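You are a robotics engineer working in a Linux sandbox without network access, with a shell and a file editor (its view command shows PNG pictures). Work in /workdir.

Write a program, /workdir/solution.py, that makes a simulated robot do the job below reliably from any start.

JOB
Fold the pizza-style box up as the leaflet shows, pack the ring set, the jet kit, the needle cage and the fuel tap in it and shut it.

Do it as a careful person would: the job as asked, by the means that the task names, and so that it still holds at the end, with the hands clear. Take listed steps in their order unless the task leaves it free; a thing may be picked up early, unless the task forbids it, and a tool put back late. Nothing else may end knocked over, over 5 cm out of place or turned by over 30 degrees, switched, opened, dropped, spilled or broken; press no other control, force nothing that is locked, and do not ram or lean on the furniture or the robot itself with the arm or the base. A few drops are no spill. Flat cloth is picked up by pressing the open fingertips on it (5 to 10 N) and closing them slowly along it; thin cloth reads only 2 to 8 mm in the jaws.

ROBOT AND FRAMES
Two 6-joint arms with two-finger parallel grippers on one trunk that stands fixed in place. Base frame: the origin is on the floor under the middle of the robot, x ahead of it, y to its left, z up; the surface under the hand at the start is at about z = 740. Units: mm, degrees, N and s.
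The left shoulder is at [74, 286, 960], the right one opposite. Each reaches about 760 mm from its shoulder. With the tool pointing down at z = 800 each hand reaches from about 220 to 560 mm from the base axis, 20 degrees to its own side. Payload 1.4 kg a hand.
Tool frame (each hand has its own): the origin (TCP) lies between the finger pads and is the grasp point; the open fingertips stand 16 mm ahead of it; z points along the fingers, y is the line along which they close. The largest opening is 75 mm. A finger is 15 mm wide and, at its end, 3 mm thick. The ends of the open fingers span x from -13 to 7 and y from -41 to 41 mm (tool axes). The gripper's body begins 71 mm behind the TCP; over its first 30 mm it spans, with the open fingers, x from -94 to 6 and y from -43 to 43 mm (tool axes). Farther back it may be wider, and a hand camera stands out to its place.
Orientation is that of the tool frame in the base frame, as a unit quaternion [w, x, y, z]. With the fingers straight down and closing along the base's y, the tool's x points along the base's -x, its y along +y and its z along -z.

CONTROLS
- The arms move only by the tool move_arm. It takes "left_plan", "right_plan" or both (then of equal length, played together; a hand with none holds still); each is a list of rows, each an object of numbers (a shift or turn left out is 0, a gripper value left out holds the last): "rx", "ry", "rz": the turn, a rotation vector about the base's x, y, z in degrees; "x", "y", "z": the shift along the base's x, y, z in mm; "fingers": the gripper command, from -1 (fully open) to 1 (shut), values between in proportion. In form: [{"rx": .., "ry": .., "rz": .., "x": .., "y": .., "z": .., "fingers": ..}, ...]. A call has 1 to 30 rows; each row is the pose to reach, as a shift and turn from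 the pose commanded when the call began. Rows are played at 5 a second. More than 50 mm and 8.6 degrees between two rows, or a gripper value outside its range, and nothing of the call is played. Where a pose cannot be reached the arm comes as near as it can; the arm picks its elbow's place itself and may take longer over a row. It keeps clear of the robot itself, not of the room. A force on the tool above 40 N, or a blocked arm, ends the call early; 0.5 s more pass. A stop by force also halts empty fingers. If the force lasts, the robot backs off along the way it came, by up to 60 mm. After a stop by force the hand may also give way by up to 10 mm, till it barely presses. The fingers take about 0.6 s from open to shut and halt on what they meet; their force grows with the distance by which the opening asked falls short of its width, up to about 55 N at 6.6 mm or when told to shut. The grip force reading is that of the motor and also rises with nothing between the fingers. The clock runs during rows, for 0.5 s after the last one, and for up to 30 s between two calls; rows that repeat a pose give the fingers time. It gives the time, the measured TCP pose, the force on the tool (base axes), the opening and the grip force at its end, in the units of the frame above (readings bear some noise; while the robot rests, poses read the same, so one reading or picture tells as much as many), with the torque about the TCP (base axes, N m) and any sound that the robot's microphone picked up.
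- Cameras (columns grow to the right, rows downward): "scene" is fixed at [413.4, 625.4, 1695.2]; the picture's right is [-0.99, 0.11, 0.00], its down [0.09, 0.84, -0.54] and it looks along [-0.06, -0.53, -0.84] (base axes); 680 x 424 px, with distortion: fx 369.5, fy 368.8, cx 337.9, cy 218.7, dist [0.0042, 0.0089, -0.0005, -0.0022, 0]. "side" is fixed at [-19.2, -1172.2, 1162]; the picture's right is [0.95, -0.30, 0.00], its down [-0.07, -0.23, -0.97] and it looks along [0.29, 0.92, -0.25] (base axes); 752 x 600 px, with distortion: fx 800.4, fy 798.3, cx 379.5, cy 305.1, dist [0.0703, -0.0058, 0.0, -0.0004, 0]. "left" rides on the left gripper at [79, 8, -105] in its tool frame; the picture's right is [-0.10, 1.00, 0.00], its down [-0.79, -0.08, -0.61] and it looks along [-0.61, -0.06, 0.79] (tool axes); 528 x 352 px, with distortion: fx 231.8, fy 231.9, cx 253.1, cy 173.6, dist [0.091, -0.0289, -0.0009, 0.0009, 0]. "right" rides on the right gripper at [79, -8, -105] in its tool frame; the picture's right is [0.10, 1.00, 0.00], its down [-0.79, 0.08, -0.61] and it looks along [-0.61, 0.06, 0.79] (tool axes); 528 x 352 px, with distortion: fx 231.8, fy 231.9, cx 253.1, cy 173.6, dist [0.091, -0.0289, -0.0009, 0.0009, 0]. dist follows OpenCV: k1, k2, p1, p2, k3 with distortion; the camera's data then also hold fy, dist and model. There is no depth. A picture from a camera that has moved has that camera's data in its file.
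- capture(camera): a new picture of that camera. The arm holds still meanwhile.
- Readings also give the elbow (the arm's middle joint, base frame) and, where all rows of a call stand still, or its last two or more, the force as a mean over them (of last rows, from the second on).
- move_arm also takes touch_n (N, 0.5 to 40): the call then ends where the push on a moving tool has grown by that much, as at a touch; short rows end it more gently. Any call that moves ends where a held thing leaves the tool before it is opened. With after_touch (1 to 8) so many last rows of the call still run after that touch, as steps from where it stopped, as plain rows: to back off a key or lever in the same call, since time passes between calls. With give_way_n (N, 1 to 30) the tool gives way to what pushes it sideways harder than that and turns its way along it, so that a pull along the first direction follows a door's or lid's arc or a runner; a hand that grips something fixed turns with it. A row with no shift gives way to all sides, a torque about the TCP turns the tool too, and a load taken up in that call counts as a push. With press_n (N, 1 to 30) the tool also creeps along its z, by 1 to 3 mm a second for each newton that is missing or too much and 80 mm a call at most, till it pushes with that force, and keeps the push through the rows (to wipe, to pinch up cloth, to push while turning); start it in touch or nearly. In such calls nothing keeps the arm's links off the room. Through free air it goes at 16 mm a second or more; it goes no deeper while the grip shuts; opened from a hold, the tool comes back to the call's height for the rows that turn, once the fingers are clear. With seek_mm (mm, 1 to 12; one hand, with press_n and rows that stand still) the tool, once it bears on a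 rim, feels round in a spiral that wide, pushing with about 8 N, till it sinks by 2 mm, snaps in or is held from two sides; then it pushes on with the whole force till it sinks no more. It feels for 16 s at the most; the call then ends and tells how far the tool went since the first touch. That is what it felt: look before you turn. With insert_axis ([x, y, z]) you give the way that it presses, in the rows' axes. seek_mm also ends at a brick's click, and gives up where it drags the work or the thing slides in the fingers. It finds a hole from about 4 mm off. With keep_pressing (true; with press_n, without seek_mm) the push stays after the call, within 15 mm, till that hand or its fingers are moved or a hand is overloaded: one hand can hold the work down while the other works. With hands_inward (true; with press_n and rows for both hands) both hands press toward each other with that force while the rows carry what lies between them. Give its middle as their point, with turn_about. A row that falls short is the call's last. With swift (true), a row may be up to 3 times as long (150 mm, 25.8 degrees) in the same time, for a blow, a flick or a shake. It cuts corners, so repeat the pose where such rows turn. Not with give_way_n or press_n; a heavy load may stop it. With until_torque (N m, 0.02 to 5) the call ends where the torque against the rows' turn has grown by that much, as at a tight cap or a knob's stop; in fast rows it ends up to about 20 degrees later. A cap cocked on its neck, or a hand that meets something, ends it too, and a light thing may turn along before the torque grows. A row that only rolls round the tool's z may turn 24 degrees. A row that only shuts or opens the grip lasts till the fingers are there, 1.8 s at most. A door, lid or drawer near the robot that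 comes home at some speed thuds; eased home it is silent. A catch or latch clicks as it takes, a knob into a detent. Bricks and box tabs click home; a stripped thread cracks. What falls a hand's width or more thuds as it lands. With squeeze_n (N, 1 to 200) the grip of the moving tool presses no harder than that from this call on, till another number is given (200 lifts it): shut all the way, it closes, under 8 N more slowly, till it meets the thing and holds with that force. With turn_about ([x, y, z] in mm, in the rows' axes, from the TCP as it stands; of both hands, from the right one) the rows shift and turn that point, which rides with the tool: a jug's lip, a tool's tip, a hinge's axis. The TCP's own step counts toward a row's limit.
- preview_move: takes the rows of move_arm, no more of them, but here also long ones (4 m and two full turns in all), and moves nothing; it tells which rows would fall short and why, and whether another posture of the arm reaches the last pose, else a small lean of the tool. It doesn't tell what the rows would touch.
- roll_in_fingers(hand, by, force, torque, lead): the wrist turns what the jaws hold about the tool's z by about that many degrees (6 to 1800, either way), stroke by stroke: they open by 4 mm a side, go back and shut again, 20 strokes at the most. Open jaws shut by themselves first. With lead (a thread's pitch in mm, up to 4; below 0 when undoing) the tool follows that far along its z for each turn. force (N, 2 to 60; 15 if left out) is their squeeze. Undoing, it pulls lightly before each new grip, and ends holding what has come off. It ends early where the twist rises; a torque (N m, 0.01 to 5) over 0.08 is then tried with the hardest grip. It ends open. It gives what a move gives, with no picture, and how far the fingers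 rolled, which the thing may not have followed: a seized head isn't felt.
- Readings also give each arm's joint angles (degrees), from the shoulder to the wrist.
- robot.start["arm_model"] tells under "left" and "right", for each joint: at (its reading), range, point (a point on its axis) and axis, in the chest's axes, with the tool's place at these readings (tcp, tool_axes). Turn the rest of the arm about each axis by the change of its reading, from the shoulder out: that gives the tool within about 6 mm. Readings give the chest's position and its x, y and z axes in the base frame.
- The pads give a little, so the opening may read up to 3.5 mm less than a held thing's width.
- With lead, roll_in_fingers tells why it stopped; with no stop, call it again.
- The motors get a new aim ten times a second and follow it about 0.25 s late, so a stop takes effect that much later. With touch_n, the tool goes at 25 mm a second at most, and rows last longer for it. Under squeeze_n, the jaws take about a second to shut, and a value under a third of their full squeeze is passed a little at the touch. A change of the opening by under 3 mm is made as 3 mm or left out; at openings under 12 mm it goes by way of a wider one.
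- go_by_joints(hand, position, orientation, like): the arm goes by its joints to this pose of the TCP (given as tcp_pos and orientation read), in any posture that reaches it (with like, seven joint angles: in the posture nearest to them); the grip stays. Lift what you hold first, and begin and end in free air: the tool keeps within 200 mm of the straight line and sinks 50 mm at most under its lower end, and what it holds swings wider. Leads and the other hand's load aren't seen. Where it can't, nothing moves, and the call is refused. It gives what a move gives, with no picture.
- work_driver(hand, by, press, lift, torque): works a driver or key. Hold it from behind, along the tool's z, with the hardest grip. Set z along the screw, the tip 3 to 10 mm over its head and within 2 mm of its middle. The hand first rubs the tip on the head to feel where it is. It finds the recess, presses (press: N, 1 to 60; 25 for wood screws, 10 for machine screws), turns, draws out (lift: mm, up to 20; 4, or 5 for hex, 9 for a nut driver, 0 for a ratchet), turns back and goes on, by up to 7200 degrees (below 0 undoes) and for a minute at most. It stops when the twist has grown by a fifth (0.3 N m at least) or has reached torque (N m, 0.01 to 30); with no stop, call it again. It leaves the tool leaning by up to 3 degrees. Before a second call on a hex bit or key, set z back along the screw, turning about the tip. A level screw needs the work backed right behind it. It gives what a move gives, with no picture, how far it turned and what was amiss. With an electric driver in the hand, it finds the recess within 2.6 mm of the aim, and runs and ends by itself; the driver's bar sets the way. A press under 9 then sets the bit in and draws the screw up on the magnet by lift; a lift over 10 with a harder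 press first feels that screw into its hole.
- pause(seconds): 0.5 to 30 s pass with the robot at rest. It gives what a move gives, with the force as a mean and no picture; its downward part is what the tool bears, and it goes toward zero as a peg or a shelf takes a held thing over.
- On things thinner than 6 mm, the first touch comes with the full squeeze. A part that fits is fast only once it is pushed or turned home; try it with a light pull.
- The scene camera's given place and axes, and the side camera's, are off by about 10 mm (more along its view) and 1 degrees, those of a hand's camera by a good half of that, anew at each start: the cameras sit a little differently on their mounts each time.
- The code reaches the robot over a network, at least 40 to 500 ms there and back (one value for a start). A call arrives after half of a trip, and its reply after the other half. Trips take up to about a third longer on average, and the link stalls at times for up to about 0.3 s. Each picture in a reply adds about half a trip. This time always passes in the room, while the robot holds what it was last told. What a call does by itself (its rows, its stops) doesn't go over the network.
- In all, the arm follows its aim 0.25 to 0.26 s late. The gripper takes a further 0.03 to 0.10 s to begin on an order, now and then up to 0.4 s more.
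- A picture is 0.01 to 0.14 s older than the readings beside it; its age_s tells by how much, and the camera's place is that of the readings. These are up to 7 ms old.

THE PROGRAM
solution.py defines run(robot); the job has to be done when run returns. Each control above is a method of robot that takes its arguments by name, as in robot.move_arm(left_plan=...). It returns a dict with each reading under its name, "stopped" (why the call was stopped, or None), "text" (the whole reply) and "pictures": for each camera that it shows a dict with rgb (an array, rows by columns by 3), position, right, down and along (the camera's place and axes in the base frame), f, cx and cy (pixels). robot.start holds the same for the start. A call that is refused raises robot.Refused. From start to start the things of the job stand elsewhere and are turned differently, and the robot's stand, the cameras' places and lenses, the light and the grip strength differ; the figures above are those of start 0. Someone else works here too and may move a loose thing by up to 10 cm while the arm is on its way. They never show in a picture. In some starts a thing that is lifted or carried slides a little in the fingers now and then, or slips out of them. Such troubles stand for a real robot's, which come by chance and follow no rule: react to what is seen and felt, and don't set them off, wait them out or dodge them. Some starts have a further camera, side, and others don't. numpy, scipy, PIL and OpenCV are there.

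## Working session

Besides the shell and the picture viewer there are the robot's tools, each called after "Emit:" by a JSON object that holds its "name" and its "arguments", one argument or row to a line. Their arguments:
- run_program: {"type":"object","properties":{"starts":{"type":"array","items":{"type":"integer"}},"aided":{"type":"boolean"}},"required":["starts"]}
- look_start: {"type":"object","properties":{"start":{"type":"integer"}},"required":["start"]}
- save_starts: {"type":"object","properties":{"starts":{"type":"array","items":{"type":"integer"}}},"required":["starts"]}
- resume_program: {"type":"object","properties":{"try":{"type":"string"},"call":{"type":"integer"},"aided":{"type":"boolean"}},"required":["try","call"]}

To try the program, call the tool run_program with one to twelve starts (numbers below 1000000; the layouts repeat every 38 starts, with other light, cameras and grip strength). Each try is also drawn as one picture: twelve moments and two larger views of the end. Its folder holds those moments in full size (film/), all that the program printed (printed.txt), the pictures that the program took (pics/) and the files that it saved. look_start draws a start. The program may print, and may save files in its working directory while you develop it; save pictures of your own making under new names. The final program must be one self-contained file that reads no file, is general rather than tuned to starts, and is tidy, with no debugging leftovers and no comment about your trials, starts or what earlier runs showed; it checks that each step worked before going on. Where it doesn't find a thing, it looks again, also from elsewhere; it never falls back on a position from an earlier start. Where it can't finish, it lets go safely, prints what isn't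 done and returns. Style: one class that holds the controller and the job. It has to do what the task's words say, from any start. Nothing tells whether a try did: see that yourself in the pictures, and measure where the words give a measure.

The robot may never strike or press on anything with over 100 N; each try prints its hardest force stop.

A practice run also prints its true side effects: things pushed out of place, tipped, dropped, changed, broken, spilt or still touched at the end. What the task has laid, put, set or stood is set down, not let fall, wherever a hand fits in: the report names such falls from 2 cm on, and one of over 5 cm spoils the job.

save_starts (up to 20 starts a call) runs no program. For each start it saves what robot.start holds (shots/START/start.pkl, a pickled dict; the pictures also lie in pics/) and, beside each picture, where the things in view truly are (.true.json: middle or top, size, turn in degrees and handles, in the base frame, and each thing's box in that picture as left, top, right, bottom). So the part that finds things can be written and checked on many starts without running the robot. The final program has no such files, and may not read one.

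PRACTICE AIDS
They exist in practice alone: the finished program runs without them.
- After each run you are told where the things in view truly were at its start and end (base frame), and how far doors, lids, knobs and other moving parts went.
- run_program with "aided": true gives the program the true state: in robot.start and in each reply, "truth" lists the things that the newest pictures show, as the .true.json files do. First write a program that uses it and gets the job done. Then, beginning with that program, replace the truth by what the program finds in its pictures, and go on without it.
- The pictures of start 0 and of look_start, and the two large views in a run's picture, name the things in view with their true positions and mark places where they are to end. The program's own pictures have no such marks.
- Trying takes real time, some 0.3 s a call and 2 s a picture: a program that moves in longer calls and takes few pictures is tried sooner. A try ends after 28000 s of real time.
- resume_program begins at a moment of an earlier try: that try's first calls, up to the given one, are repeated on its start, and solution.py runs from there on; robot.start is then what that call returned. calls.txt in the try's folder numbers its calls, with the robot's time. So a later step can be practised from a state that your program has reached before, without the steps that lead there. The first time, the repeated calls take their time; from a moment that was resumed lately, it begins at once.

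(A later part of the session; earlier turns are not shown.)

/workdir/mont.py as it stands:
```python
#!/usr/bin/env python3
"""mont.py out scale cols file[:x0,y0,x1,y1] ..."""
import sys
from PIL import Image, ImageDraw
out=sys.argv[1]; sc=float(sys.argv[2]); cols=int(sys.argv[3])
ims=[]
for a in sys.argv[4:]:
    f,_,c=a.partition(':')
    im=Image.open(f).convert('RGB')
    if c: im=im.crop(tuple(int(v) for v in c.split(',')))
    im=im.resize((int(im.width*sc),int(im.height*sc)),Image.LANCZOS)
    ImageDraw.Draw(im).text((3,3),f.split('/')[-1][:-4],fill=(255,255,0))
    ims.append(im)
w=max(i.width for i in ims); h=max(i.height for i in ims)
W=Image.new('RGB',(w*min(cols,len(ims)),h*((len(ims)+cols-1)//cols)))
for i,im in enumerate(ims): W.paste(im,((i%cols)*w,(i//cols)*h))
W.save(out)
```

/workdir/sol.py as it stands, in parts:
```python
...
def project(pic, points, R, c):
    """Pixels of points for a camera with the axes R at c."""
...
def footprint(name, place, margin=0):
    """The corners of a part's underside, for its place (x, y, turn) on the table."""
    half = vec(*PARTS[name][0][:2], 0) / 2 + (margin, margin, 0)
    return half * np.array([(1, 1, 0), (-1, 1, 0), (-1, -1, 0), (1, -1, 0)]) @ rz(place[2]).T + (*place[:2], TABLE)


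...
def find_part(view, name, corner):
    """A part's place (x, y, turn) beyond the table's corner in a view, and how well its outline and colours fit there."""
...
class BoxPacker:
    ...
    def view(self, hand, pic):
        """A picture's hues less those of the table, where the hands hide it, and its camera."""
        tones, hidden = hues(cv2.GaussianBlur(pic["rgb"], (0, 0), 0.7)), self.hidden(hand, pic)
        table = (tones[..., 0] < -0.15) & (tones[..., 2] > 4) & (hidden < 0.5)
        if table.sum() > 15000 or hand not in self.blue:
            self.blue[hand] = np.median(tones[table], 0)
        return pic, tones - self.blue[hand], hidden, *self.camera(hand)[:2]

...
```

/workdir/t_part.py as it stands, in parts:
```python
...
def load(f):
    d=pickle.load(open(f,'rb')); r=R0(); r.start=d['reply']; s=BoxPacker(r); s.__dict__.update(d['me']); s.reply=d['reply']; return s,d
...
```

View /workdir/runs/065_start0/film.png

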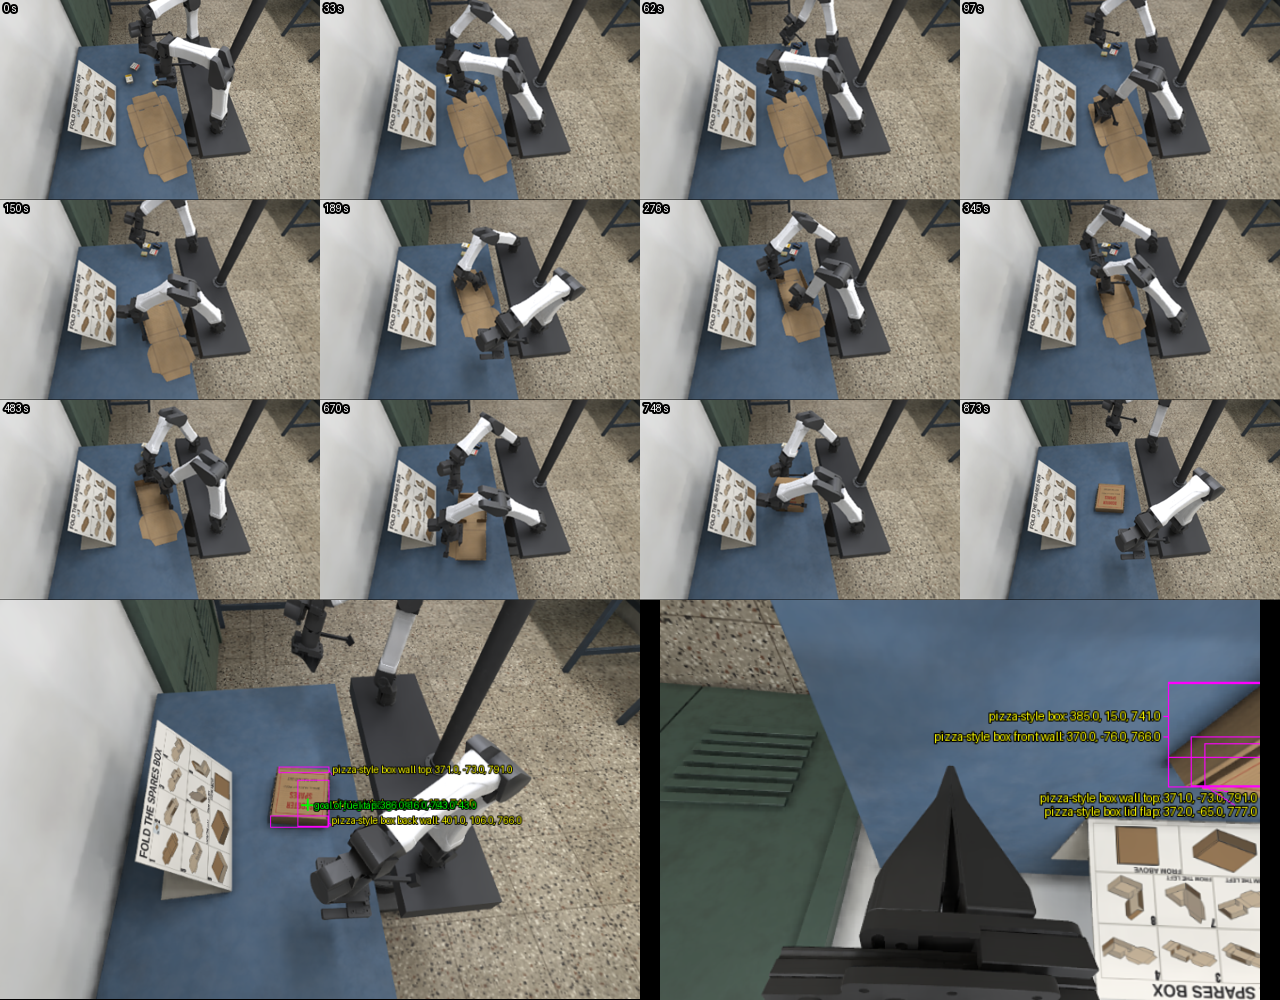

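```bash
cd /workdir; for s in 20 30; do echo "== $s"; sed -n '/MARK survey/,$p' runs/065_start$s/log.txt | cut -c1-190 | head -42; done
```

```text
== 20
MARK survey call 9 12s 13:16:05 [479. 153. 15.]
choose ring set 22 17.5 0 10 54 [-293. -552. 19.]
10 18s travel r:[-172 -332 74] e[-1 2 1] a[0 0 0] F[0 -1 2] w75/0 D10 |
sight ring set [420.4 -213.3 1.5] 0.89
12 20s move_part r:[-167 -340 46] e[-7 -3 -3] a[0 1 0] F[-2 1 2] w75/0 D7 |
13 21s move_part r:[-146 -336 23] e[5 0 2] a[0 -1 0] F[-5 0 4] w75/0 D6 |
15 26s carry r:[-294 -552 51] e[-1 0 0] a[0 0 0] F[-4 4 0] w53/24 D3 | ring[321 -453 777 61 1]
16 28s set_down r:[-294 -552 44] e[0 0 -3] a[0 0 0] F[0 0 2] w53/23 D6 | ring[322 -453 771 61 1]
17 30s set_down r:[-294 -552 23] e[-1 0 4] a[0 0 0] F[-2 0 7] w53/23 D12 | ring[322 -452 749 61 1]
19 32s set_down r:[-289 -553 100] e[3 -3 3] a[-1 0 0] F[0 0 -2] w64/0 D8 |
choose fuel tap 6 12.7 180 40 46 [-219. -556. 18.]
20 36s travel r:[26 -316 58] e[-2 6 -3] a[0 0 1] F[0 2 2] w75/0 D12 |
sight fuel tap [665.3 -199.1 132.5] 0.6
22 39s travel r:[-45 -329 150] e[0 -2 0] a[0 0 0] F[0 1 -3] w75/0 D18 |
sight fuel tap [630.6 -170.6 145.5] 0.72
choose fuel tap 6 12.6 180 40 46 [-219. -556. 18.]
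24 42s travel r:[34 -318 56] e[-2 2 -5] a[0 0 0] F[0 0 2] w75/0 D10 |
sight fuel tap [659.9 -197.7 147. ] 0.57
26 46s travel r:[-46 -325 153] e[-2 -2 3] a[0 0 0] F[-1 1 -3] w75/0 D15 |
sight fuel tap [630.6 -170.4 145.5] 0.72
choose fuel tap 6 12.6 180 40 46 [-219. -556. 18.]
28 49s travel r:[35 -317 57] e[-1 3 -4] a[0 0 0] F[2 0 2] w75/0 D11 |
sight fuel tap [662.9 -197. 158.5] 0.58
30 53s travel r:[-45 -324 151] e[-1 -1 1] a[0 0 0] F[0 1 -4] w75/0 D17 |
sight fuel tap [632.3 -170.4 145.5] 0.67
32 56s travel r:[-259 -396 151] e[2 3 1] a[0 -1 1] F[5 0 2] w75/0 D4 |
sight fuel tap [617.6 -175.4 150. ] 0.44
34 59s travel r:[-129 -433 149] e[-3 2 -1] a[0 0 0] F[-9 3 -2] w75/0 D6 |
sight fuel tap None 0
36 61s travel r:[-83 -255 150] e[-4 7 0] a[0 1 1] F[-11 -1 -2] w75/0 D7 |
sight fuel tap [631.1 -179.1 148.5] 0.72
choose fuel tap 6 12.7 180 40 46 [-219. -556. 18.]
38 65s travel r:[33 -330 56] e[1 0 -4] a[0 0 0] F[2 0 2] w75/0 D12 |
sight fuel tap [661.5 -191.2 140. ] 0.64
40 68s travel r:[-48 -329 152] e[-1 2 2] a[0 0 0] F[0 1 -3] w75/0 D16 |
sight fuel tap [630.8 -170.2 145.5] 0.7
choose fuel tap 6 12.6 180 40 46 [-219. -556. 18.]
42 71s travel r:[35 -319 56] e[0 1 -4] a[0 0 0] F[1 -1 2] w75/0 D11 |
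sight fuel tap [662.6 -196.1 156. ] 0.59
44 75s travel r:[-44 -323 151] e[0 0 1] a[0 0 0] F[0 2 -4] w75/0 D16 |
sight fuel tap [630.5 -170.5 146. ] 0.66
46 78s travel r:[-259 -400 149] e[2 -1 -1] a[0 0 0] F[6 0 1] w75/0 D3 |
== 30
MARK survey call 6 5s 13:14:57 [430. 302. -38.]
choose jet kit 13 12.6 0 10 42 [479. -403. 19.]
7 10s travel r:[307 -394 73] e[-1 1 -1] a[1 0 0] F[0 0 2] w75/0 D10 |
sight jet kit [448. -189.3 45.5] 0.77
9 11s move_part r:[309 -391 46] e[-1 -2 -3] a[0 0 0] F[0 -2 3] w75/0 D8 |
10 13s move_part r:[313 -381 21] e[1 3 0] a[1 0 0] F[-4 -6 1] w75/0 D8 |
12 18s carry r:[478 -406 50] e[0 -4 -1] a[0 0 0] F[-13 -10 0] w42/22 D7 | jet [557 -316 779 178 1]
13 20s set_down r:[477 -400 44] e[-2 3 -2] a[0 0 1] F[1 1 2] w42/22 D14 | jet [560 -310 773 179 1]
14 21s set_down r:[481 -404 21] e[1 1 3] a[0 0 0] F[-1 0 4] w42/22 D19 | jet [561 -316 750 178 1]
16 24s set_down r:[483 -402 94] e[2 2 0] a[1 0 0] F[-2 -1 -3] w52/0 D19 |
choose fuel tap 4 -2.9 294 30 66 [528. -347. 19.]
17 28s travel r:[165 -507 67] e[-1 0 0] a[0 0 0] F[1 0 3] w75/0 D5 |
sight fuel tap [259.4 -172.6 160. ] 0.72
19 30s move_part r:[165 -499 46] e[0 -2 1] a[0 0 0] F[2 -1 3] w75/0 D6 |
20 32s move_part r:[158 -491 30] e[3 -7 12] a[-2 1 -2] F[6 -9 28] w75/0 D17 |
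23 40s move_part r:[176 -504 68] e[2 0 1] a[0 0 0] F[-1 1 -4] w75/0 D9 | fuel[231 -135 750 -17 0]
24 44s travel r:[181 -499 151] e[1 2 1] a[0 0 0] F[1 0 3] w75/0 D7 |
sight fuel tap [237.8 -135.3 164.5] 0.83
choose fuel tap 2 -11.0 294 40 66 [527. -347. 18.]
26 50s travel r:[143 -494 60] e[2 0 0] a[0 0 0] F[0 1 3] w75/0 D5 |
sight fuel tap [191. -52.1 90. ] 0.65
28 53s travel r:[136 -444 150] e[-1 1 0] a[0 0 0] F[-1 -7 -1] w75/0 D1 |
sight fuel tap [238.8 -132.4 163. ] 0.81
choose fuel tap 2 -11.4 294 40 66 [527. -347. 18.]
30 57s travel r:[140 -493 58] e[0 -1 -2] a[0 0 0] F[-2 0 3] w75/0 D2 |
sight fuel tap [191.5 -51.6 90. ] 0.65
32 60s travel r:[136 -443 150] e[1 -1 0] a[0 0 0] F[0 -6 -1] w75/0 D2 |
sight fuel tap [238.8 -132.4 163. ] 0.81
choose fuel tap 2 -11.4 294 40 66 [527. -347. 18.]
34 64s travel r:[140 -494 59] e[0 -2 -2] a[0 0 0] F[-2 0 3] w75/0 D2 |
sight fuel tap [189.5 -51.8 90. ] 0.65
36 67s travel r:[135 -441 151] e[0 2 1] a[0 0 0] F[0 -5 -1] w75/0 D1 |
sight fuel tap [238.8 -132.7 163. ] 0.81
choose fuel tap 2 -11.4 294 40 66 [527. -347. 18.]
38 71s travel r:[140 -491 61] e[0 1 0] a[0 0 0] F[-2 1 3] w75/0 D4 |
sight fuel tap [189.5 -51.4 90. ] 0.63
40 74s travel r:[136 -445 149] e[0 -1 -1] a[0 0 0] F[0 -6 -2] w75/0 D3 |
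sight fuel tap [238.8 -132.4 163. ] 0.82
choose fuel tap 2 -11.4 294 40 66 [527. -347. 18.]
42 78s travel r:[140 -492 61] e[0 0 0] a[0 0 0] F[-2 0 4] w75/0 D4 |
sight fuel tap [191.5 -51.6 90. ] 0.63
44 82s travel r:[134 -443 152] e[-1 0 2] a[0 0 0] F[1 -6 -2] w75/0 D3 |
```

```bash
cd /workdir; cat src/b_vision.py; ls runs/065_start20 | head -50; cat t_part.py
```

```text
# ---------------------------------------------------------------- pictures

CAMERA_AXES = {h: turn(turn_of(np.array([[-0.098 * s, 0.995, 0], [-0.786, -0.077 * s, -0.613], [-0.61, -0.06 * s, 0.79]]).T))
               for h, s in SIDE.items()}
# Colours, as bounds on their hues less those of the table.
BLUE, BROWN, WHITE = ((-0.16, -0.05, -0.6), (0.13, 0.05, 0.45)), ((0.55, -0.03, -1), (1.1, 0.11, 0.7)), ((0.2, -0.06, 0.25), (0.56, 0.08, 9))
# name: size, the colour of the body, the colour of the label, the place in the box
PARTS = {
    "fuel tap": ((66, 46, 21), WHITE, ((1.05, 0.18, -0.3), (9, 9, 0.9)), (33, 30)),
    "jet kit": ((60, 42, 20), ((0.1, -0.1, -9), (0.45, 0.06, -0.3)), ((-9, -9, -0.7), (-0.2, -0.05, 0.3)), (-35, 32)),
    "needle cage": ((45, 40, 20), ((0.45, 0, -0.9), (0.95, 0.16, 9)), ((0.1, 0.14, -0.4), (0.85, 9, 0.7)), (37, -38)),
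    "ring set": ((54, 54, 18), WHITE, ((0.6, -9, -0.6), (9, -0.15, 0.6)), (-30, -36)),
}
FINGER_OUTLINE = np.array([(6, 23, -48.5), (6, 20, -40), (6, 15.8, -30.4), (6, 10.7, -18.3), (6, 7.8, -11), (6, 6.1, -3.2),
                           (6, 3, 15.5), (6, 0, 16.3), (-4.6, 0, 16.3), (-11, 0, 10.2), (-22, 0, -3.8), (-33, 0, -22)])


def project(pic, points, R, c):
    """Pixels of points for a camera with the axes R at c."""
    local = (points - c) @ R
    x, y = (local[..., i] / np.maximum(local[..., 2], 1e-3) for i in (0, 1))
    k1, k2, p1, p2, _ = pic["dist"]
    r2 = np.minimum(x * x + y * y, 2.6)
    g = 1 + k1 * r2 + k2 * r2 * r2
    return np.stack([(x * g + 2 * p1 * x * y + p2 * (r2 + 2 * x * x)) * pic["f"] + pic["cx"],
                     (y * g + p1 * (r2 + 2 * y * y) + 2 * p2 * x * y) * pic["fy"] + pic["cy"]], -1)


def sample(image, pixels):
    flat = pixels.reshape(len(pixels), -1, 2).astype(np.float32)
    values = cv2.remap(image, flat[..., 0], flat[..., 1], cv2.INTER_LINEAR, borderMode=cv2.BORDER_REPLICATE)
    return values.reshape(*pixels.shape[:-1], *image.shape[2:])


def peaks(values, at, span):
    """Place and height of each row's best peak, with a liking for the middle."""
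    rows, best = np.arange(len(values)), np.argmax(values * np.exp(-0.5 * (at / span) ** 2), 1)
    j = np.clip(best, 1, len(at) - 2)
    a, b, c = values[rows, j - 1], values[rows, j], values[rows, j + 1]
    shift = np.clip(0.5 * (a - c) / np.minimum(a - 2 * b + c, -1e-6), -1, 1)
    return at[j] + (at[1] - at[0]) * shift, np.where((j == best) & (b >= a) & (b >= c), b, 0)


def inside(outline, points):
    a, b = np.asarray(outline, float), np.roll(outline, -1, 0)
    x, y = points[:, :1], points[:, 1:2]
    with np.errstate(all="ignore"):
        crossed = x < a[:, 0] + (y - a[:, 1]) * (b[:, 0] - a[:, 0]) / (b[:, 1] - a[:, 1])
    return (((a[:, 1] > y) != (b[:, 1] > y)) & crossed).sum(1) % 2 == 1


def cast(axes, shifts, c, points):
    """The first panel (or -1) on each ray from c, and its distance as a share of the point's."""
    share, hit = np.full(len(points), np.inf), np.full(len(points), -1)
    for i, (R, shift) in enumerate(zip(axes, shifts)):
        eye, ray = (c - shift) @ R, (points - c) @ R
        with np.errstate(all="ignore"):
            s = (CARD * (eye[2] > CARD / 2) - eye[2]) / ray[:, 2]
            at = eye[:2] + ray[:, :2] * s[:, None]
            near = np.flatnonzero((s > 0) & (s < share) & (at > LOW[i, :2]).all(1) & (at < HIGH[i, :2]).all(1))
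        near = near[inside(OUTLINES[i], at[near])]
        for slot in SLOTS if i == 0 else ():
            near = near[~inside(slot, at[near])]
        share[near], hit[near] = s[near], i
    return hit, share


def edge_samples():
    """Points along the blank's cut edges and creases: panel, place, direction, whether on a crease."""
    rows = []
    for i, outline in [*enumerate(OUTLINES), *((0, np.array(slot[::-1], float)) for slot in SLOTS)]:
        for a, b in zip(outline, np.roll(outline, -1, 0)):
            length = np.linalg.norm(b - a)
            n = int((length - 2) / 5)
            rows += [(i, *(a + unit(b - a) * (1.5 + (k + 0.5) / n * (length - 3))), *unit(b - a), 0) for k in range(n)]
    for name in CREASES:
        _, middle, axis, outline = PANELS[name]
        ends = [(vec(*p) - middle) @ axis for p in outline if abs((vec(*p) - middle) @ (-axis[1], axis[0])) < 0.1]
        if name not in ("wall top", "inner wall"):
            rows += [(NAMES.index(name), *(middle + vec(*axis) * s), *axis, 1) for s in np.arange(min(ends) + 7, max(ends) - 6, 9)]
    rows = np.array(rows)
    return rows[:, 0].astype(int), rows[:, 1:3], rows[:, 3:5], rows[:, 5] > 0


EDGE_PANEL, EDGE_AT, EDGE_WAY, EDGE_IS_CREASE = edge_samples()
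RIMS = [np.insert(EDGE_AT[EDGE_PANEL == i], 2, CARD / 2, 1) for i in range(len(NAMES))]


def camera_mount(pic, hand, width):
    """A hand camera's axes and place in the tool frame, from the fingers' outline, and the share that fits."""
    light = cv2.GaussianBlur(np.log(pic["rgb"].astype(np.float32).max(2) + 20), (0, 0), 0.7)
    rows = []
    for s in (-1, 1):
        outline = FINGER_OUTLINE[2:-1] * (1, s, 1) + (0, s * width / 2, 0)
        for a, b in zip(outline, outline[1:]):
            n = max(3, int(np.linalg.norm(b - a) / 2))
            rows += [(*(a + (b - a) * (k + 0.5) / n), *unit(b - a), s) for k in range(n)]
    points, ways, signs = np.split(np.array(rows), [3, 6], 1)

    def pose(x):
        return turn(x[3:]) @ CAMERA_AXES[hand], vec(79, 8 * SIDE[hand], -105) + x[:3]

    def seen(x):
        u = project(pic, points, *pose(x))
        return u, unit(project(pic, points + ways, *pose(x)) - u)[:, ::-1] * (-1, 1) * signs

    grid = [np.r_[CAMERA_AXES[hand] @ d, 0, 0, 0] for d in product(*[np.arange(-12, 13, step) for step in (1.5, 1.5, 4)])]
    u, normal = np.array([project(pic, points, *pose(x)) for x in grid]), seen(np.zeros(6))[1]
    x = grid[np.argmax(np.minimum(sample(light, u + 2 * normal) - sample(light, u - 2 * normal), 0.4).sum(1))]
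    prior = np.diag(vec(6, 6, 6, 0.3, 0.3, 0.3) ** -2)
    for span in (4, 3, 2):
        (u, normal), at = seen(x), np.arange(-span - 1, span + 1.1, 0.5)
        profile = np.exp(sample(light, u[:, None] + normal[:, None] * at[:, None]))
        offset, height = peaks(profile[:, 4:] - profile[:, :-4], at[2:-2], span)
        found = u + normal * offset[:, None]
        for _ in range(3):
            miss, *nudged = (((project(pic, points, *pose(x + e)) - found) * normal).sum(1)[height > 6]
                             for e in np.vstack([np.zeros(6), np.eye(6) * 0.05]))
            J, weight = (np.array(nudged) - miss).T / 0.05, 2 / (1 + (miss / 0.7) ** 2)
            x = x - np.linalg.solve(J.T @ (J * weight[:, None]) + prior, J.T @ (weight * miss) + prior @ x)
    return pose(x), (abs(miss) < 0.8).sum() / len(points)


def own_hand_mask(pic, mount, width):
    """Where a hand camera sees its own fingers and gripper."""
    mask = np.zeros(pic["rgb"].shape[:2], np.uint8)
    shapes = [np.vstack([(6, 24, -70), FINGER_OUTLINE, (-58, 0, -40), (6, 0, -70)]) * (1, s, 1) + (0, s * width / 2, 0) for s in (-1, 1)]
    shapes.append(np.array([(6, s * y, z) for s in (-1, 1) for y, z in ((66, -66), (66, -85), (60, -100))[::s]]))
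    for shape in shapes:
        cv2.fillPoly(mask, [project(pic, shape, *mount).astype(np.int32)], 1)
    mask[315:, 60:470] = 1
    return cv2.dilate(mask, np.ones((7, 7), np.uint8))



def hues(rgb):
    """Logarithmic red over blue, green over the mean of both, and brightness."""
    r, g, b = np.moveaxis(np.log(rgb.astype(np.float32) + 10), -1, 0)
    return np.dstack([r - b, g - (r + b) / 2, (r + g + b) / 3])


def within(values, bounds):
    return ((values > bounds[0]) & (values < bounds[1])).all(-1)


def grid(low, high, step):
    """Places on the table's plane; rows run along x and columns along y."""
    return np.dstack(np.meshgrid(*(np.arange(a, b, step, float) for a, b in zip(low, high)), indexing="ij"))


def shadow(shapes, eye, z, step):
    """The outline that flat shapes cast from an eye on a level plane: a mask, and the place of its first cell."""
    flat = [(eye + (s - eye) * ((z - eye[2]) / np.minimum(s[:, 2:] - eye[2], -40)))[:, :2] for s in shapes]
    low, high = np.vstack(flat).min(0) - 5 * step, np.vstack(flat).max(0) + 5 * step
    mask = np.zeros(np.ceil((high - low) / step).astype(int), np.uint8)
    for outline in flat:
        cv2.fillPoly(mask, [np.round((outline - low)[:, ::-1] / step * 16).astype(np.int32)], 1, shift=4)
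    return mask, low


def overlap(field, mask):
    """The sum of a field under a mask, for each cell that the mask's first cell may lie on."""
    return cv2.filter2D(field.astype(np.float32), -1, mask.astype(np.float32), anchor=(0, 0), borderType=cv2.BORDER_CONSTANT)


def footprint(name, place, margin=0):
    """The corners of a part's underside, for its place (x, y, turn) on the table."""
    half = vec(*PARTS[name][0][:2], 0) / 2 + (margin, margin, 0)
    return half * np.array([(1, 1, 0), (-1, 1, 0), (-1, -1, 0), (1, -1, 0)]) @ rz(place[2]).T + (*place[:2], TABLE)


def top_view(view, places, z):
    """A view's hues at these places of a level plane, and which of them it shows."""
    pic, tones, hidden, R, c = view
    points = np.dstack([places, np.full(places.shape[:2], z)])
    u, local = project(pic, points, R, c), (points - c) @ R
    shown = (np.hypot(local[..., 0], local[..., 1]) < 1.55 * local[..., 2]) & within(u, (1, vec(*hidden.shape[::-1]) - 2))
    return sample(tones, u), shown & (sample(hidden, u) < 0.5)


def find_part(view, name, corner):
    """A part's place (x, y, turn) beyond the table's corner in a view, and how well its outline and colours fit there."""
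    size, body, label, _ = PARTS[name]
    top, best, eye = TABLE + size[2], (None, 0), view[-1]
    places = grid(corner - 10, (800, 300), 2.5)
    tones, shown = top_view(view, places, top)
    seeds = cv2.GaussianBlur((within(tones, label) & shown).astype(np.float32), (0, 0), 5)
    seeds *= np.sqrt(cv2.GaussianBlur((within(tones, body) & shown).astype(np.float32), (0, 0), 8))
    for _ in range(3):
        _, height, _, (column, row) = cv2.minMaxLoc(seeds)
        if height < 0.03:
            break
        cv2.circle(seeds, (column, row), 22, 0, -1)
        seed = places[row, column]
        near = grid(seed - 110, seed + 110, 1.5)
        tones, shown = top_view(view, near, top)
        marked = within(tones, label) * shown
        own = marked | within(tones, body)
        plain = within(tones, BLUE) | within(tones, BROWN) & ~own
        inner, outer = (0.5 + 0.5 * own - 1.5 * plain) * shown, (1.0 * plain - own) * shown

        def fit(angle, middle):
            foot = footprint(name, (*middle, angle))
            lid = foot + (0, 0, size[2])
            faces = [lid] + [np.array([foot[i - 1], foot[i], lid[i], lid[i - 1]]) for i in range(4)]
            mask, corner = shadow(faces, eye, top, 1.5)
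            ring = cv2.dilate(mask, np.ones((9, 9), np.uint8)) - mask
            score = (overlap(inner, mask) + 0.7 * overlap(outer, ring)) / (mask.sum() + 0.7 * ring.sum())
            _, score, _, (j, i) = cv2.minMaxLoc(score * np.minimum(overlap(marked, mask) / 50, 1))
            return vec(*(middle + near[i, j] - corner), angle), score

        place = max((fit(a, seed) for a in range(0, 180, 10)), key=lambda found: found[1])[0]
        best = max([best] + [fit(place[2] + a, place[:2]) for a in np.arange(-9, 10, 1.5)], key=lambda found: found[1])
    return best
calls.txt
film
film.png
log.txt
look002.pkl
look003.jpg
look003.pkl
look005.pkl
look006.jpg
look006.pkl
look008.pkl
look009.jpg
look009.pkl
look011.pkl
look021.pkl
look023.pkl
look025.pkl
look027.pkl
look029.pkl
look031.pkl
look033.pkl
look035.pkl
look037.pkl
look039.pkl
look041.pkl
look043.pkl
look045.pkl
look047.pkl
look049.pkl
look051.pkl
look053.pkl
look055.pkl
pics
printed.txt
solution.py
survey.pkl
import sys,pickle
from dev import *
class R0:
    Refused=Exception
def load(f):
    d=pickle.load(open(f,'rb')); r=R0(); r.start=d['reply']; s=BoxPacker(r); s.__dict__.update(d['me']); s.reply=d['reply']; return s,d
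if __name__=='__main__':
    ims=[]
    for f in sys.argv[2:]:
        s,d=load(f); v=s.view('right',d['pic']); name=sys.argv[1]; pl,sc=find_part(v,name,s.table); t=d['known'][name]
        print(f,pl,round(sc,2),t['centre'],t['yaw'],t['size'])
        im=cv2.resize(d['pic']['rgb'],None,fx=3,fy=3,interpolation=cv2.INTER_CUBIC); foot=footprint(name,pl)
        for P in (foot,foot+(0,0,PARTS[name][0][2])):
            u=project(d['pic'],P,v[3],v[4]); cv2.polylines(im,[((u+.5)*3).astype(np.int32)],True,(255,0,0),1)
        c=((u.mean(0)+.5)*3).astype(int); c=np.clip(c,220,(1584-220,1056-220)); ims.append(im[c[1]-220:c[1]+220,c[0]-220:c[0]+220,::-1])
    cv2.imwrite('v/m.png',np.hstack(ims))
```

```bash
cd /workdir; cat > t_p3.py <<'E'
import sys
from t_part import *
ims=[]
for f in sys.argv[2:]:
    s,d=load('runs/'+f+'.pkl'); v=s.view('right',d['pic']); name=sys.argv[1]; pl,sc=find_part(v,name,s.table); t=d['known'][name]
    print(f,pl,round(sc,2),t['centre'],t['yaw'],t['size'], s.table, s.blue)
    im=cv2.resize(d['pic']['rgb'],None,fx=1.2,fy=1.2,interpolation=cv2.INTER_CUBIC)
    for P0,col in ((pl,(255,0,0)),((*t['centre'][:2],t['yaw']),(0,255,0))):
        if P0 is None: continue
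        foot=footprint(name,P0)
        for P in (foot,foot+(0,0,PARTS[name][0][2])):
            u=project(d['pic'],P,v[3],v[4]); cv2.polylines(im,[((u+.5)*1.2).astype(np.int32)],True,col,1)
    ims.append(im[...,::-1])
while len(ims)%2: ims.append(ims[0]*0)
cv2.imwrite('v/m.png',np.vstack([np.hstack(ims[i:i+2]) for i in range(0,len(ims),2)]))
E
python3 t_p3.py "fuel tap" 065_start20/look021 065_start20/look023 065_start30/look018 065_start30/look027
```

```text
065_start20/look021 [ 665.3 -199.1  132.5] 0.6 [618.0, -175.0, 750.0] -34.0 [66.0, 46.0, 21.0] [ 300. -500.] {'left': array([-0.4,  0. ,  4.9], dtype=float32), 'right': array([-0.3,  0. ,  4.8], dtype=float32)}
065_start20/look023 [ 630.6 -170.6  145.5] 0.72 [618.0, -175.0, 750.0] -34.0 [66.0, 46.0, 21.0] [ 300. -500.] {'left': array([-0.4,  0. ,  4.9], dtype=float32), 'right': array([-0.3,  0. ,  5. ], dtype=float32)}
065_start30/look018 [ 259.4 -172.6  160. ] 0.72 [252.0, -172.0, 750.0] -22.0 [66.0, 46.0, 21.0] [ 200. -350.] {'left': array([-0.3, -0. ,  4.7], dtype=float32), 'right': array([-0.3,  0. ,  4.8], dtype=float32)}
065_start30/look027 [191.  -52.1  90. ] 0.65 [231.0, -135.0, 750.0] -17.0 [66.0, 46.0, 21.0] [ 200. -350.] {'left': array([-0.3, -0. ,  4.7], dtype=float32), 'right': array([-0.3,  0. ,  4.6], dtype=float32)}
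```

View /workdir/v/m.png

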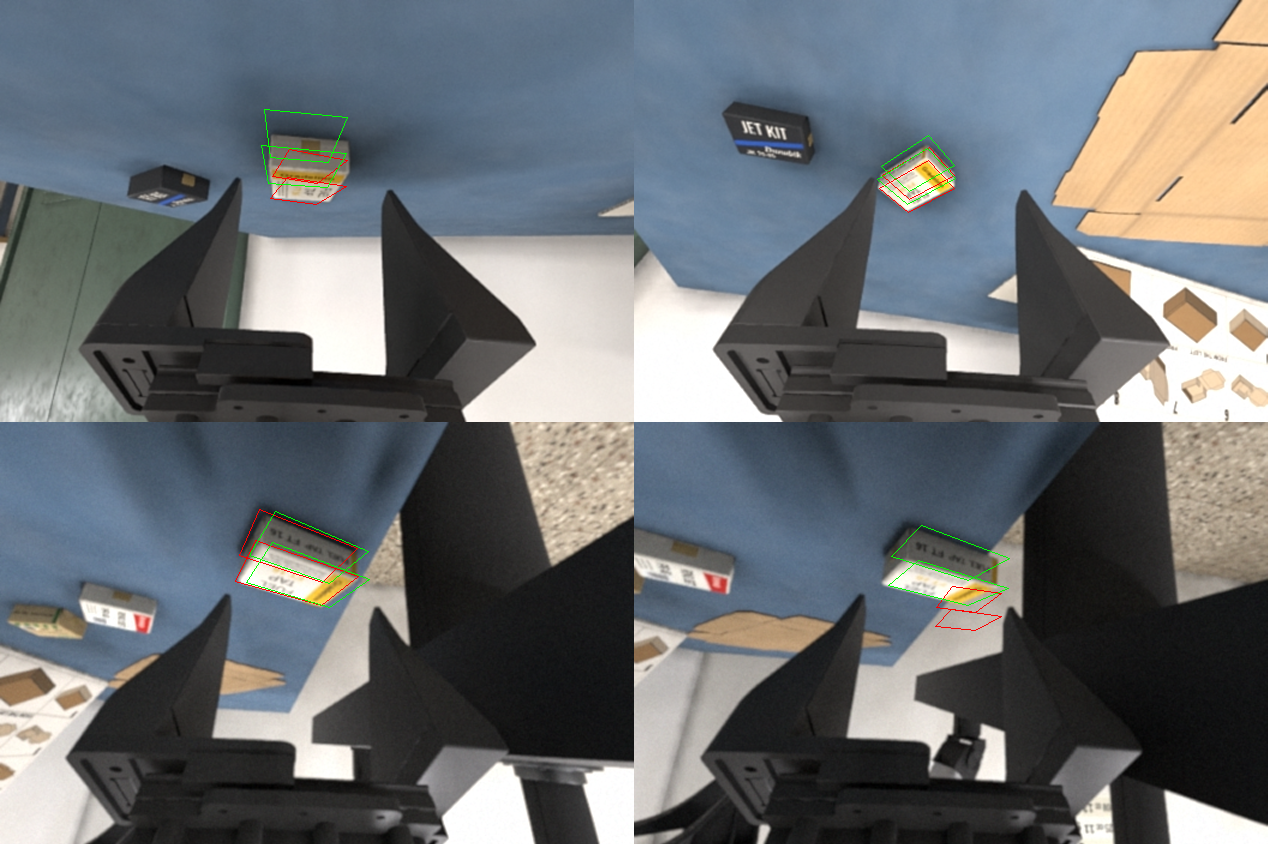

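```bash
cd /workdir; for s in 3 12; do echo "== $s"; sed -n '/MARK clear_way/,$p' runs/065_start$s/log.txt | grep -E "GO|choose|END|stopp|reach" | cut -c1-230 | tail -32; done
```

```text
== 3
choose reach the left side 38 17.3 left 1 0 0 40
41 78s ease_off l:[-88 1 34] e[1 1 0] a[0 0 0] F[2 -1 4] w49/0 D0 | 389 61 18 LS=22 ['stopped in row 1 (left hand): the force on the tool passed its limit at 40 N (the readings are from after the stop); the commanded']
GO left side style (14, -3, 4, (0.18, 0.3)) lean 0 from 0 to 22
choose reach the left side 42 20.8 left 1 0 0 40
GO left side style (52, -2.4, 0, (0.18, 0.3)) lean 0 from 22 to 38
choose reach the left side 35 19.9 left 1 0 30 40
GO left side style (52, -2.4, 4, (0.2, 0.3, 0.4)) lean 0 from 38 to 68
choose reach the left side 32 20.1 left 1 0 30 40
52 113s fold_flat l:[-47 34 27] e[-1 0 0] a[0 0 0] F[-1 -1 3] w27/2 D0 | LS=134 ['stopped in row 27 (left hand): the held thing left the tool; the commanded pose is now the measured one']
GO left side style (14, -3, 4, (0.18, 0.3)) lean 0 from 68 to 74
choose move the box 52 41.7 left left side 1
choose reach the right side 43 17.3 right -1 0 0 40
67 144s fold_flat r:[72 -3 27] e[0 -1 -1] a[0 0 0] F[-3 -3 5] w26/0 D0 | 356 -57 11 RS=9 ['stopped in row 11 (right hand): the arm was blocked (hand on something outside); the commanded pose is now the measured one']
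GO right side style (14, -3, 4, (0.18, 0.3)) lean 0 from 0 to 9
choose reach the right side 48 21.0 right -1 0 0 40
73 158s fold_flat r:[85 -2 35] e[1 -1 1] a[0 0 0] F[0 -1 3] w43/9 D0 | 342 -59 10 RS=50 ['stopped in row 12 (right hand): the force on the tool passed its limit at 40 N (the readings are from after the stop); the command']
GO right side style (52, -2.4, 0, (0.18, 0.3)) lean 0 from 9 to 24
choose reach the right side 54 19.9 right -1 0 30 40
77 169s fold_flat r:[76 -33 31] e[0 -1 -1] a[0 0 0] F[0 -1 4] w41/9 D0 | 322 -66 7 RS=66 ['stopped in row 9 (right hand): the arm was blocked (hand on something outside); the commanded pose is now the measured one']
GO right side style (52, -2.4, 4, (0.2, 0.3, 0.4)) lean 0 from 24 to 34
END FAIL move the box
== 12
choose reach the left side 63 15.1 right -1 -10 -60 40
GO left side style (14, -3, 4, (0.18, 0.3)) lean -10 from 0 to 22
choose reach the left side 65 18.5 right -1 -10 -60 40
choose reach the left side 65 18.8 right -1 -10 -60 40
choose reach the left side 65 18.8 right -1 -10 -60 40
choose reach the left side 65 18.8 right -1 -10 -60 40
choose reach the left side 65 18.8 right -1 -10 -60 40
choose reach the left side 65 18.8 right -1 -10 -60 40
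choose reach the left side 65 18.8 right -1 -10 -60 40
choose reach the left side 65 18.8 right -1 -10 -60 40
choose reach the left side 65 18.8 right -1 -10 -60 40
choose reach the left side 65 18.8 right -1 -10 -60 40
choose reach the left side 65 18.8 right -1 -10 -60 40
choose reach the right side 29 14.9 right 1 -20 60 40
choose reach the right side 37 17.0 right 1 -20 60 40
choose reach the right side 37 17.1 right 1 -20 60 40
choose reach the right side 29 17.2 right 1 -20 60 40
choose reach the right side 37 17.0 right 1 -20 60 40
choose reach the right side 37 17.2 right 1 -20 60 40
choose reach the right side 27 17.2 right 1 -20 60 40
choose reach the right side 37 17.0 right 1 -20 60 40
choose reach the right side 37 17.2 right 1 -20 60 40
choose reach the right side 29 17.1 right 1 -20 60 40
choose reach the right side 37 17.0 right 1 -20 60 40
choose reach the right side 37 17.2 right 1 -20 60 40
END FAIL fold the right side
```

```bash
cd /workdir; sed -n '/MARK clear_way/,$p' runs/065_start12/log.txt | cut -c1-260 | head -22; sed -n '/MARK clear_way/,$p' runs/065_start3/log.txt | cut -c1-200 | tail -22
```

```text
MARK clear_way call 46 97s 13:18:43 [408. 90. -20.]
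choose reach the left side 63 15.1 right -1 -10 -60 40
47 101s travel l:[-210 251 187] e[-2 -3 -3] a[-1 1 0] F[2 2 1] w75/0 D7 |
48 105s travel r:[-111 -58 30] e[-3 0 -4] a[0 0 1] F[0 0 2] w69/0 D9 |
49 look r 107/191 d [5. -3. 0.] |
50 109s fold_flat r:[-110 -60 16] e[-3 -3 -2] a[-1 1 0] F[-8 -4 19] w60/9 D68 | 406 90 -21
51 112s fold_flat r:[-89 -62 29] e[-3 -4 -7] a[0 1 1] F[-9 -2 22] w52/8 D103 | LS=53
52 116s ease_off r:[-149 -29 139] e[-48 28 88] a[5 13 -3] F[2 9 1] w75/0 D96 | 409 89 -20 LS=22
53 look r 126/163 d [5. -2. -1.] |
GO left side style (14, -3, 4, (0.18, 0.3)) lean -10 from 0 to 22
choose reach the left side 65 18.5 right -1 -10 -60 40
54 120s travel r:[-147 -33 125] e[-46 24 89] a[5 13 -3] F[0 1 3] w75/0 D112 |
55 look r 119/155 d [-2. -0. 0.] |
choose reach the left side 65 18.8 right -1 -10 -60 40
56 124s travel r:[-145 -32 124] e[-44 25 88] a[5 12 -3] F[-1 1 3] w75/0 D115 |
57 look r 121/157 d [-1. -0. 0.] |
choose reach the left side 65 18.8 right -1 -10 -60 40
58 128s travel r:[-145 -34 126] e[-44 24 90] a[5 13 -3] F[0 0 3] w75/0 D117 |
59 look r 127/157 d [0. -0. 0.] |
choose reach the left side 65 18.8 right -1 -10 -60 40
60 132s travel r:[-147 -36 124] e[-46 22 88] a[6 13 -3] F[1 1 2] w75/0 D112 |
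61 look r 113/157 d [0. -0. 0.] |
64 138s travel r:[106 5 32] e[-2 6 -2] a[0 0 0] F[-1 -1 1] w69/0 D15 |
65 look r 79/113 d [3. -7. 3.] |
66 141s fold_flat r:[104 -2 13] e[-2 -1 -4] a[0 0 0] F[9 2 19] w58/0 D103 | 367 -50 10
67 144s fold_flat r:[72 -3 27] e[0 -1 -1] a[0 0 0] F[-3 -3 5] w26/0 D0 | 356 -57 11 RS=9 ['stopped in row 11 (right hand): the arm was blocked (hand on something outside); the commanded pose is now th
68 148s ease_off r:[98 1 40] e[-3 2 -11] a[0 1 0] F[-10 -2 1] w75/0 D6 | 354 -57 11
69 look r 75/117 d [-1. -1. -1.] |
GO right side style (14, -3, 4, (0.18, 0.3)) lean 0 from 0 to 9
choose reach the right side 48 21.0 right -1 0 0 40
70 151s travel r:[103 0 33] e[-1 0 0] a[0 0 0] F[8 3 -3] w75/0 D12 |
71 look r 70/108 d [1. 1. -0.] |
72 154s fold_flat r:[102 -1 14] e[-1 0 -4] a[-1 0 1] F[6 1 19] w65/0 D75 | 356 -57 11
73 158s fold_flat r:[85 -2 35] e[1 -1 1] a[0 0 0] F[0 -1 3] w43/9 D0 | 342 -59 10 RS=50 ['stopped in row 12 (right hand): the force on the tool passed its limit at 40 N (the readings are from after th
74 162s ease_off r:[91 1 46] e[-7 2 -10] a[0 2 1] F[-9 -1 1] w74/0 D5 | 339 -61 10 RS=24
75 look r 76/100 d [-1. 0. -1.] |
GO right side style (52, -2.4, 0, (0.18, 0.3)) lean 0 from 9 to 24
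choose reach the right side 54 19.9 right -1 0 30 40
76 166s fold_flat r:[93 -34 14] e[-6 -3 -5] a[-1 1 0] F[4 2 18] w64/0 D61 | 334 -64 8
77 169s fold_flat r:[76 -33 31] e[0 -1 -1] a[0 0 0] F[0 -1 4] w41/9 D0 | 322 -66 7 RS=66 ['stopped in row 9 (right hand): the arm was blocked (hand on something outside); the commanded pose is now the
78 173s ease_off r:[90 -29 52] e[-4 2 -8] a[0 1 0] F[-9 -1 0] w75/0 D4 | 319 -68 7 RS=34
79 look r 87/106 d [-1. 0. -1.] |
GO right side style (52, -2.4, 4, (0.2, 0.3, 0.4)) lean 0 from 24 to 34
END FAIL move the box
```

```bash
cd /workdir; sed -n '50,56p' runs/065_start12/calls.txt | cut -c1-420; ls runs/065_start12/film; python3 mont.py v/m.png 0.9 2 runs/065_start12/look049.jpg runs/065_start12/look053.jpg $(ls runs/065_start12/film/* | sed -n '8p;10p')
```

```text
50 108.9 s move_arm
51 112.1 s move_arm
52 116.4 s move_arm
53 116.8 s capture
54 119.9 s move_arm
55 120.2 s capture
56 124.0 s move_arm
00_0s.png
01_20s.png
02_32s.png
03_49s.png
04_69s.png
05_80s.png
06_97s.png
07_112s.png
08_136s.png
09_160s.png
10_182s.png
11_206s.png
```

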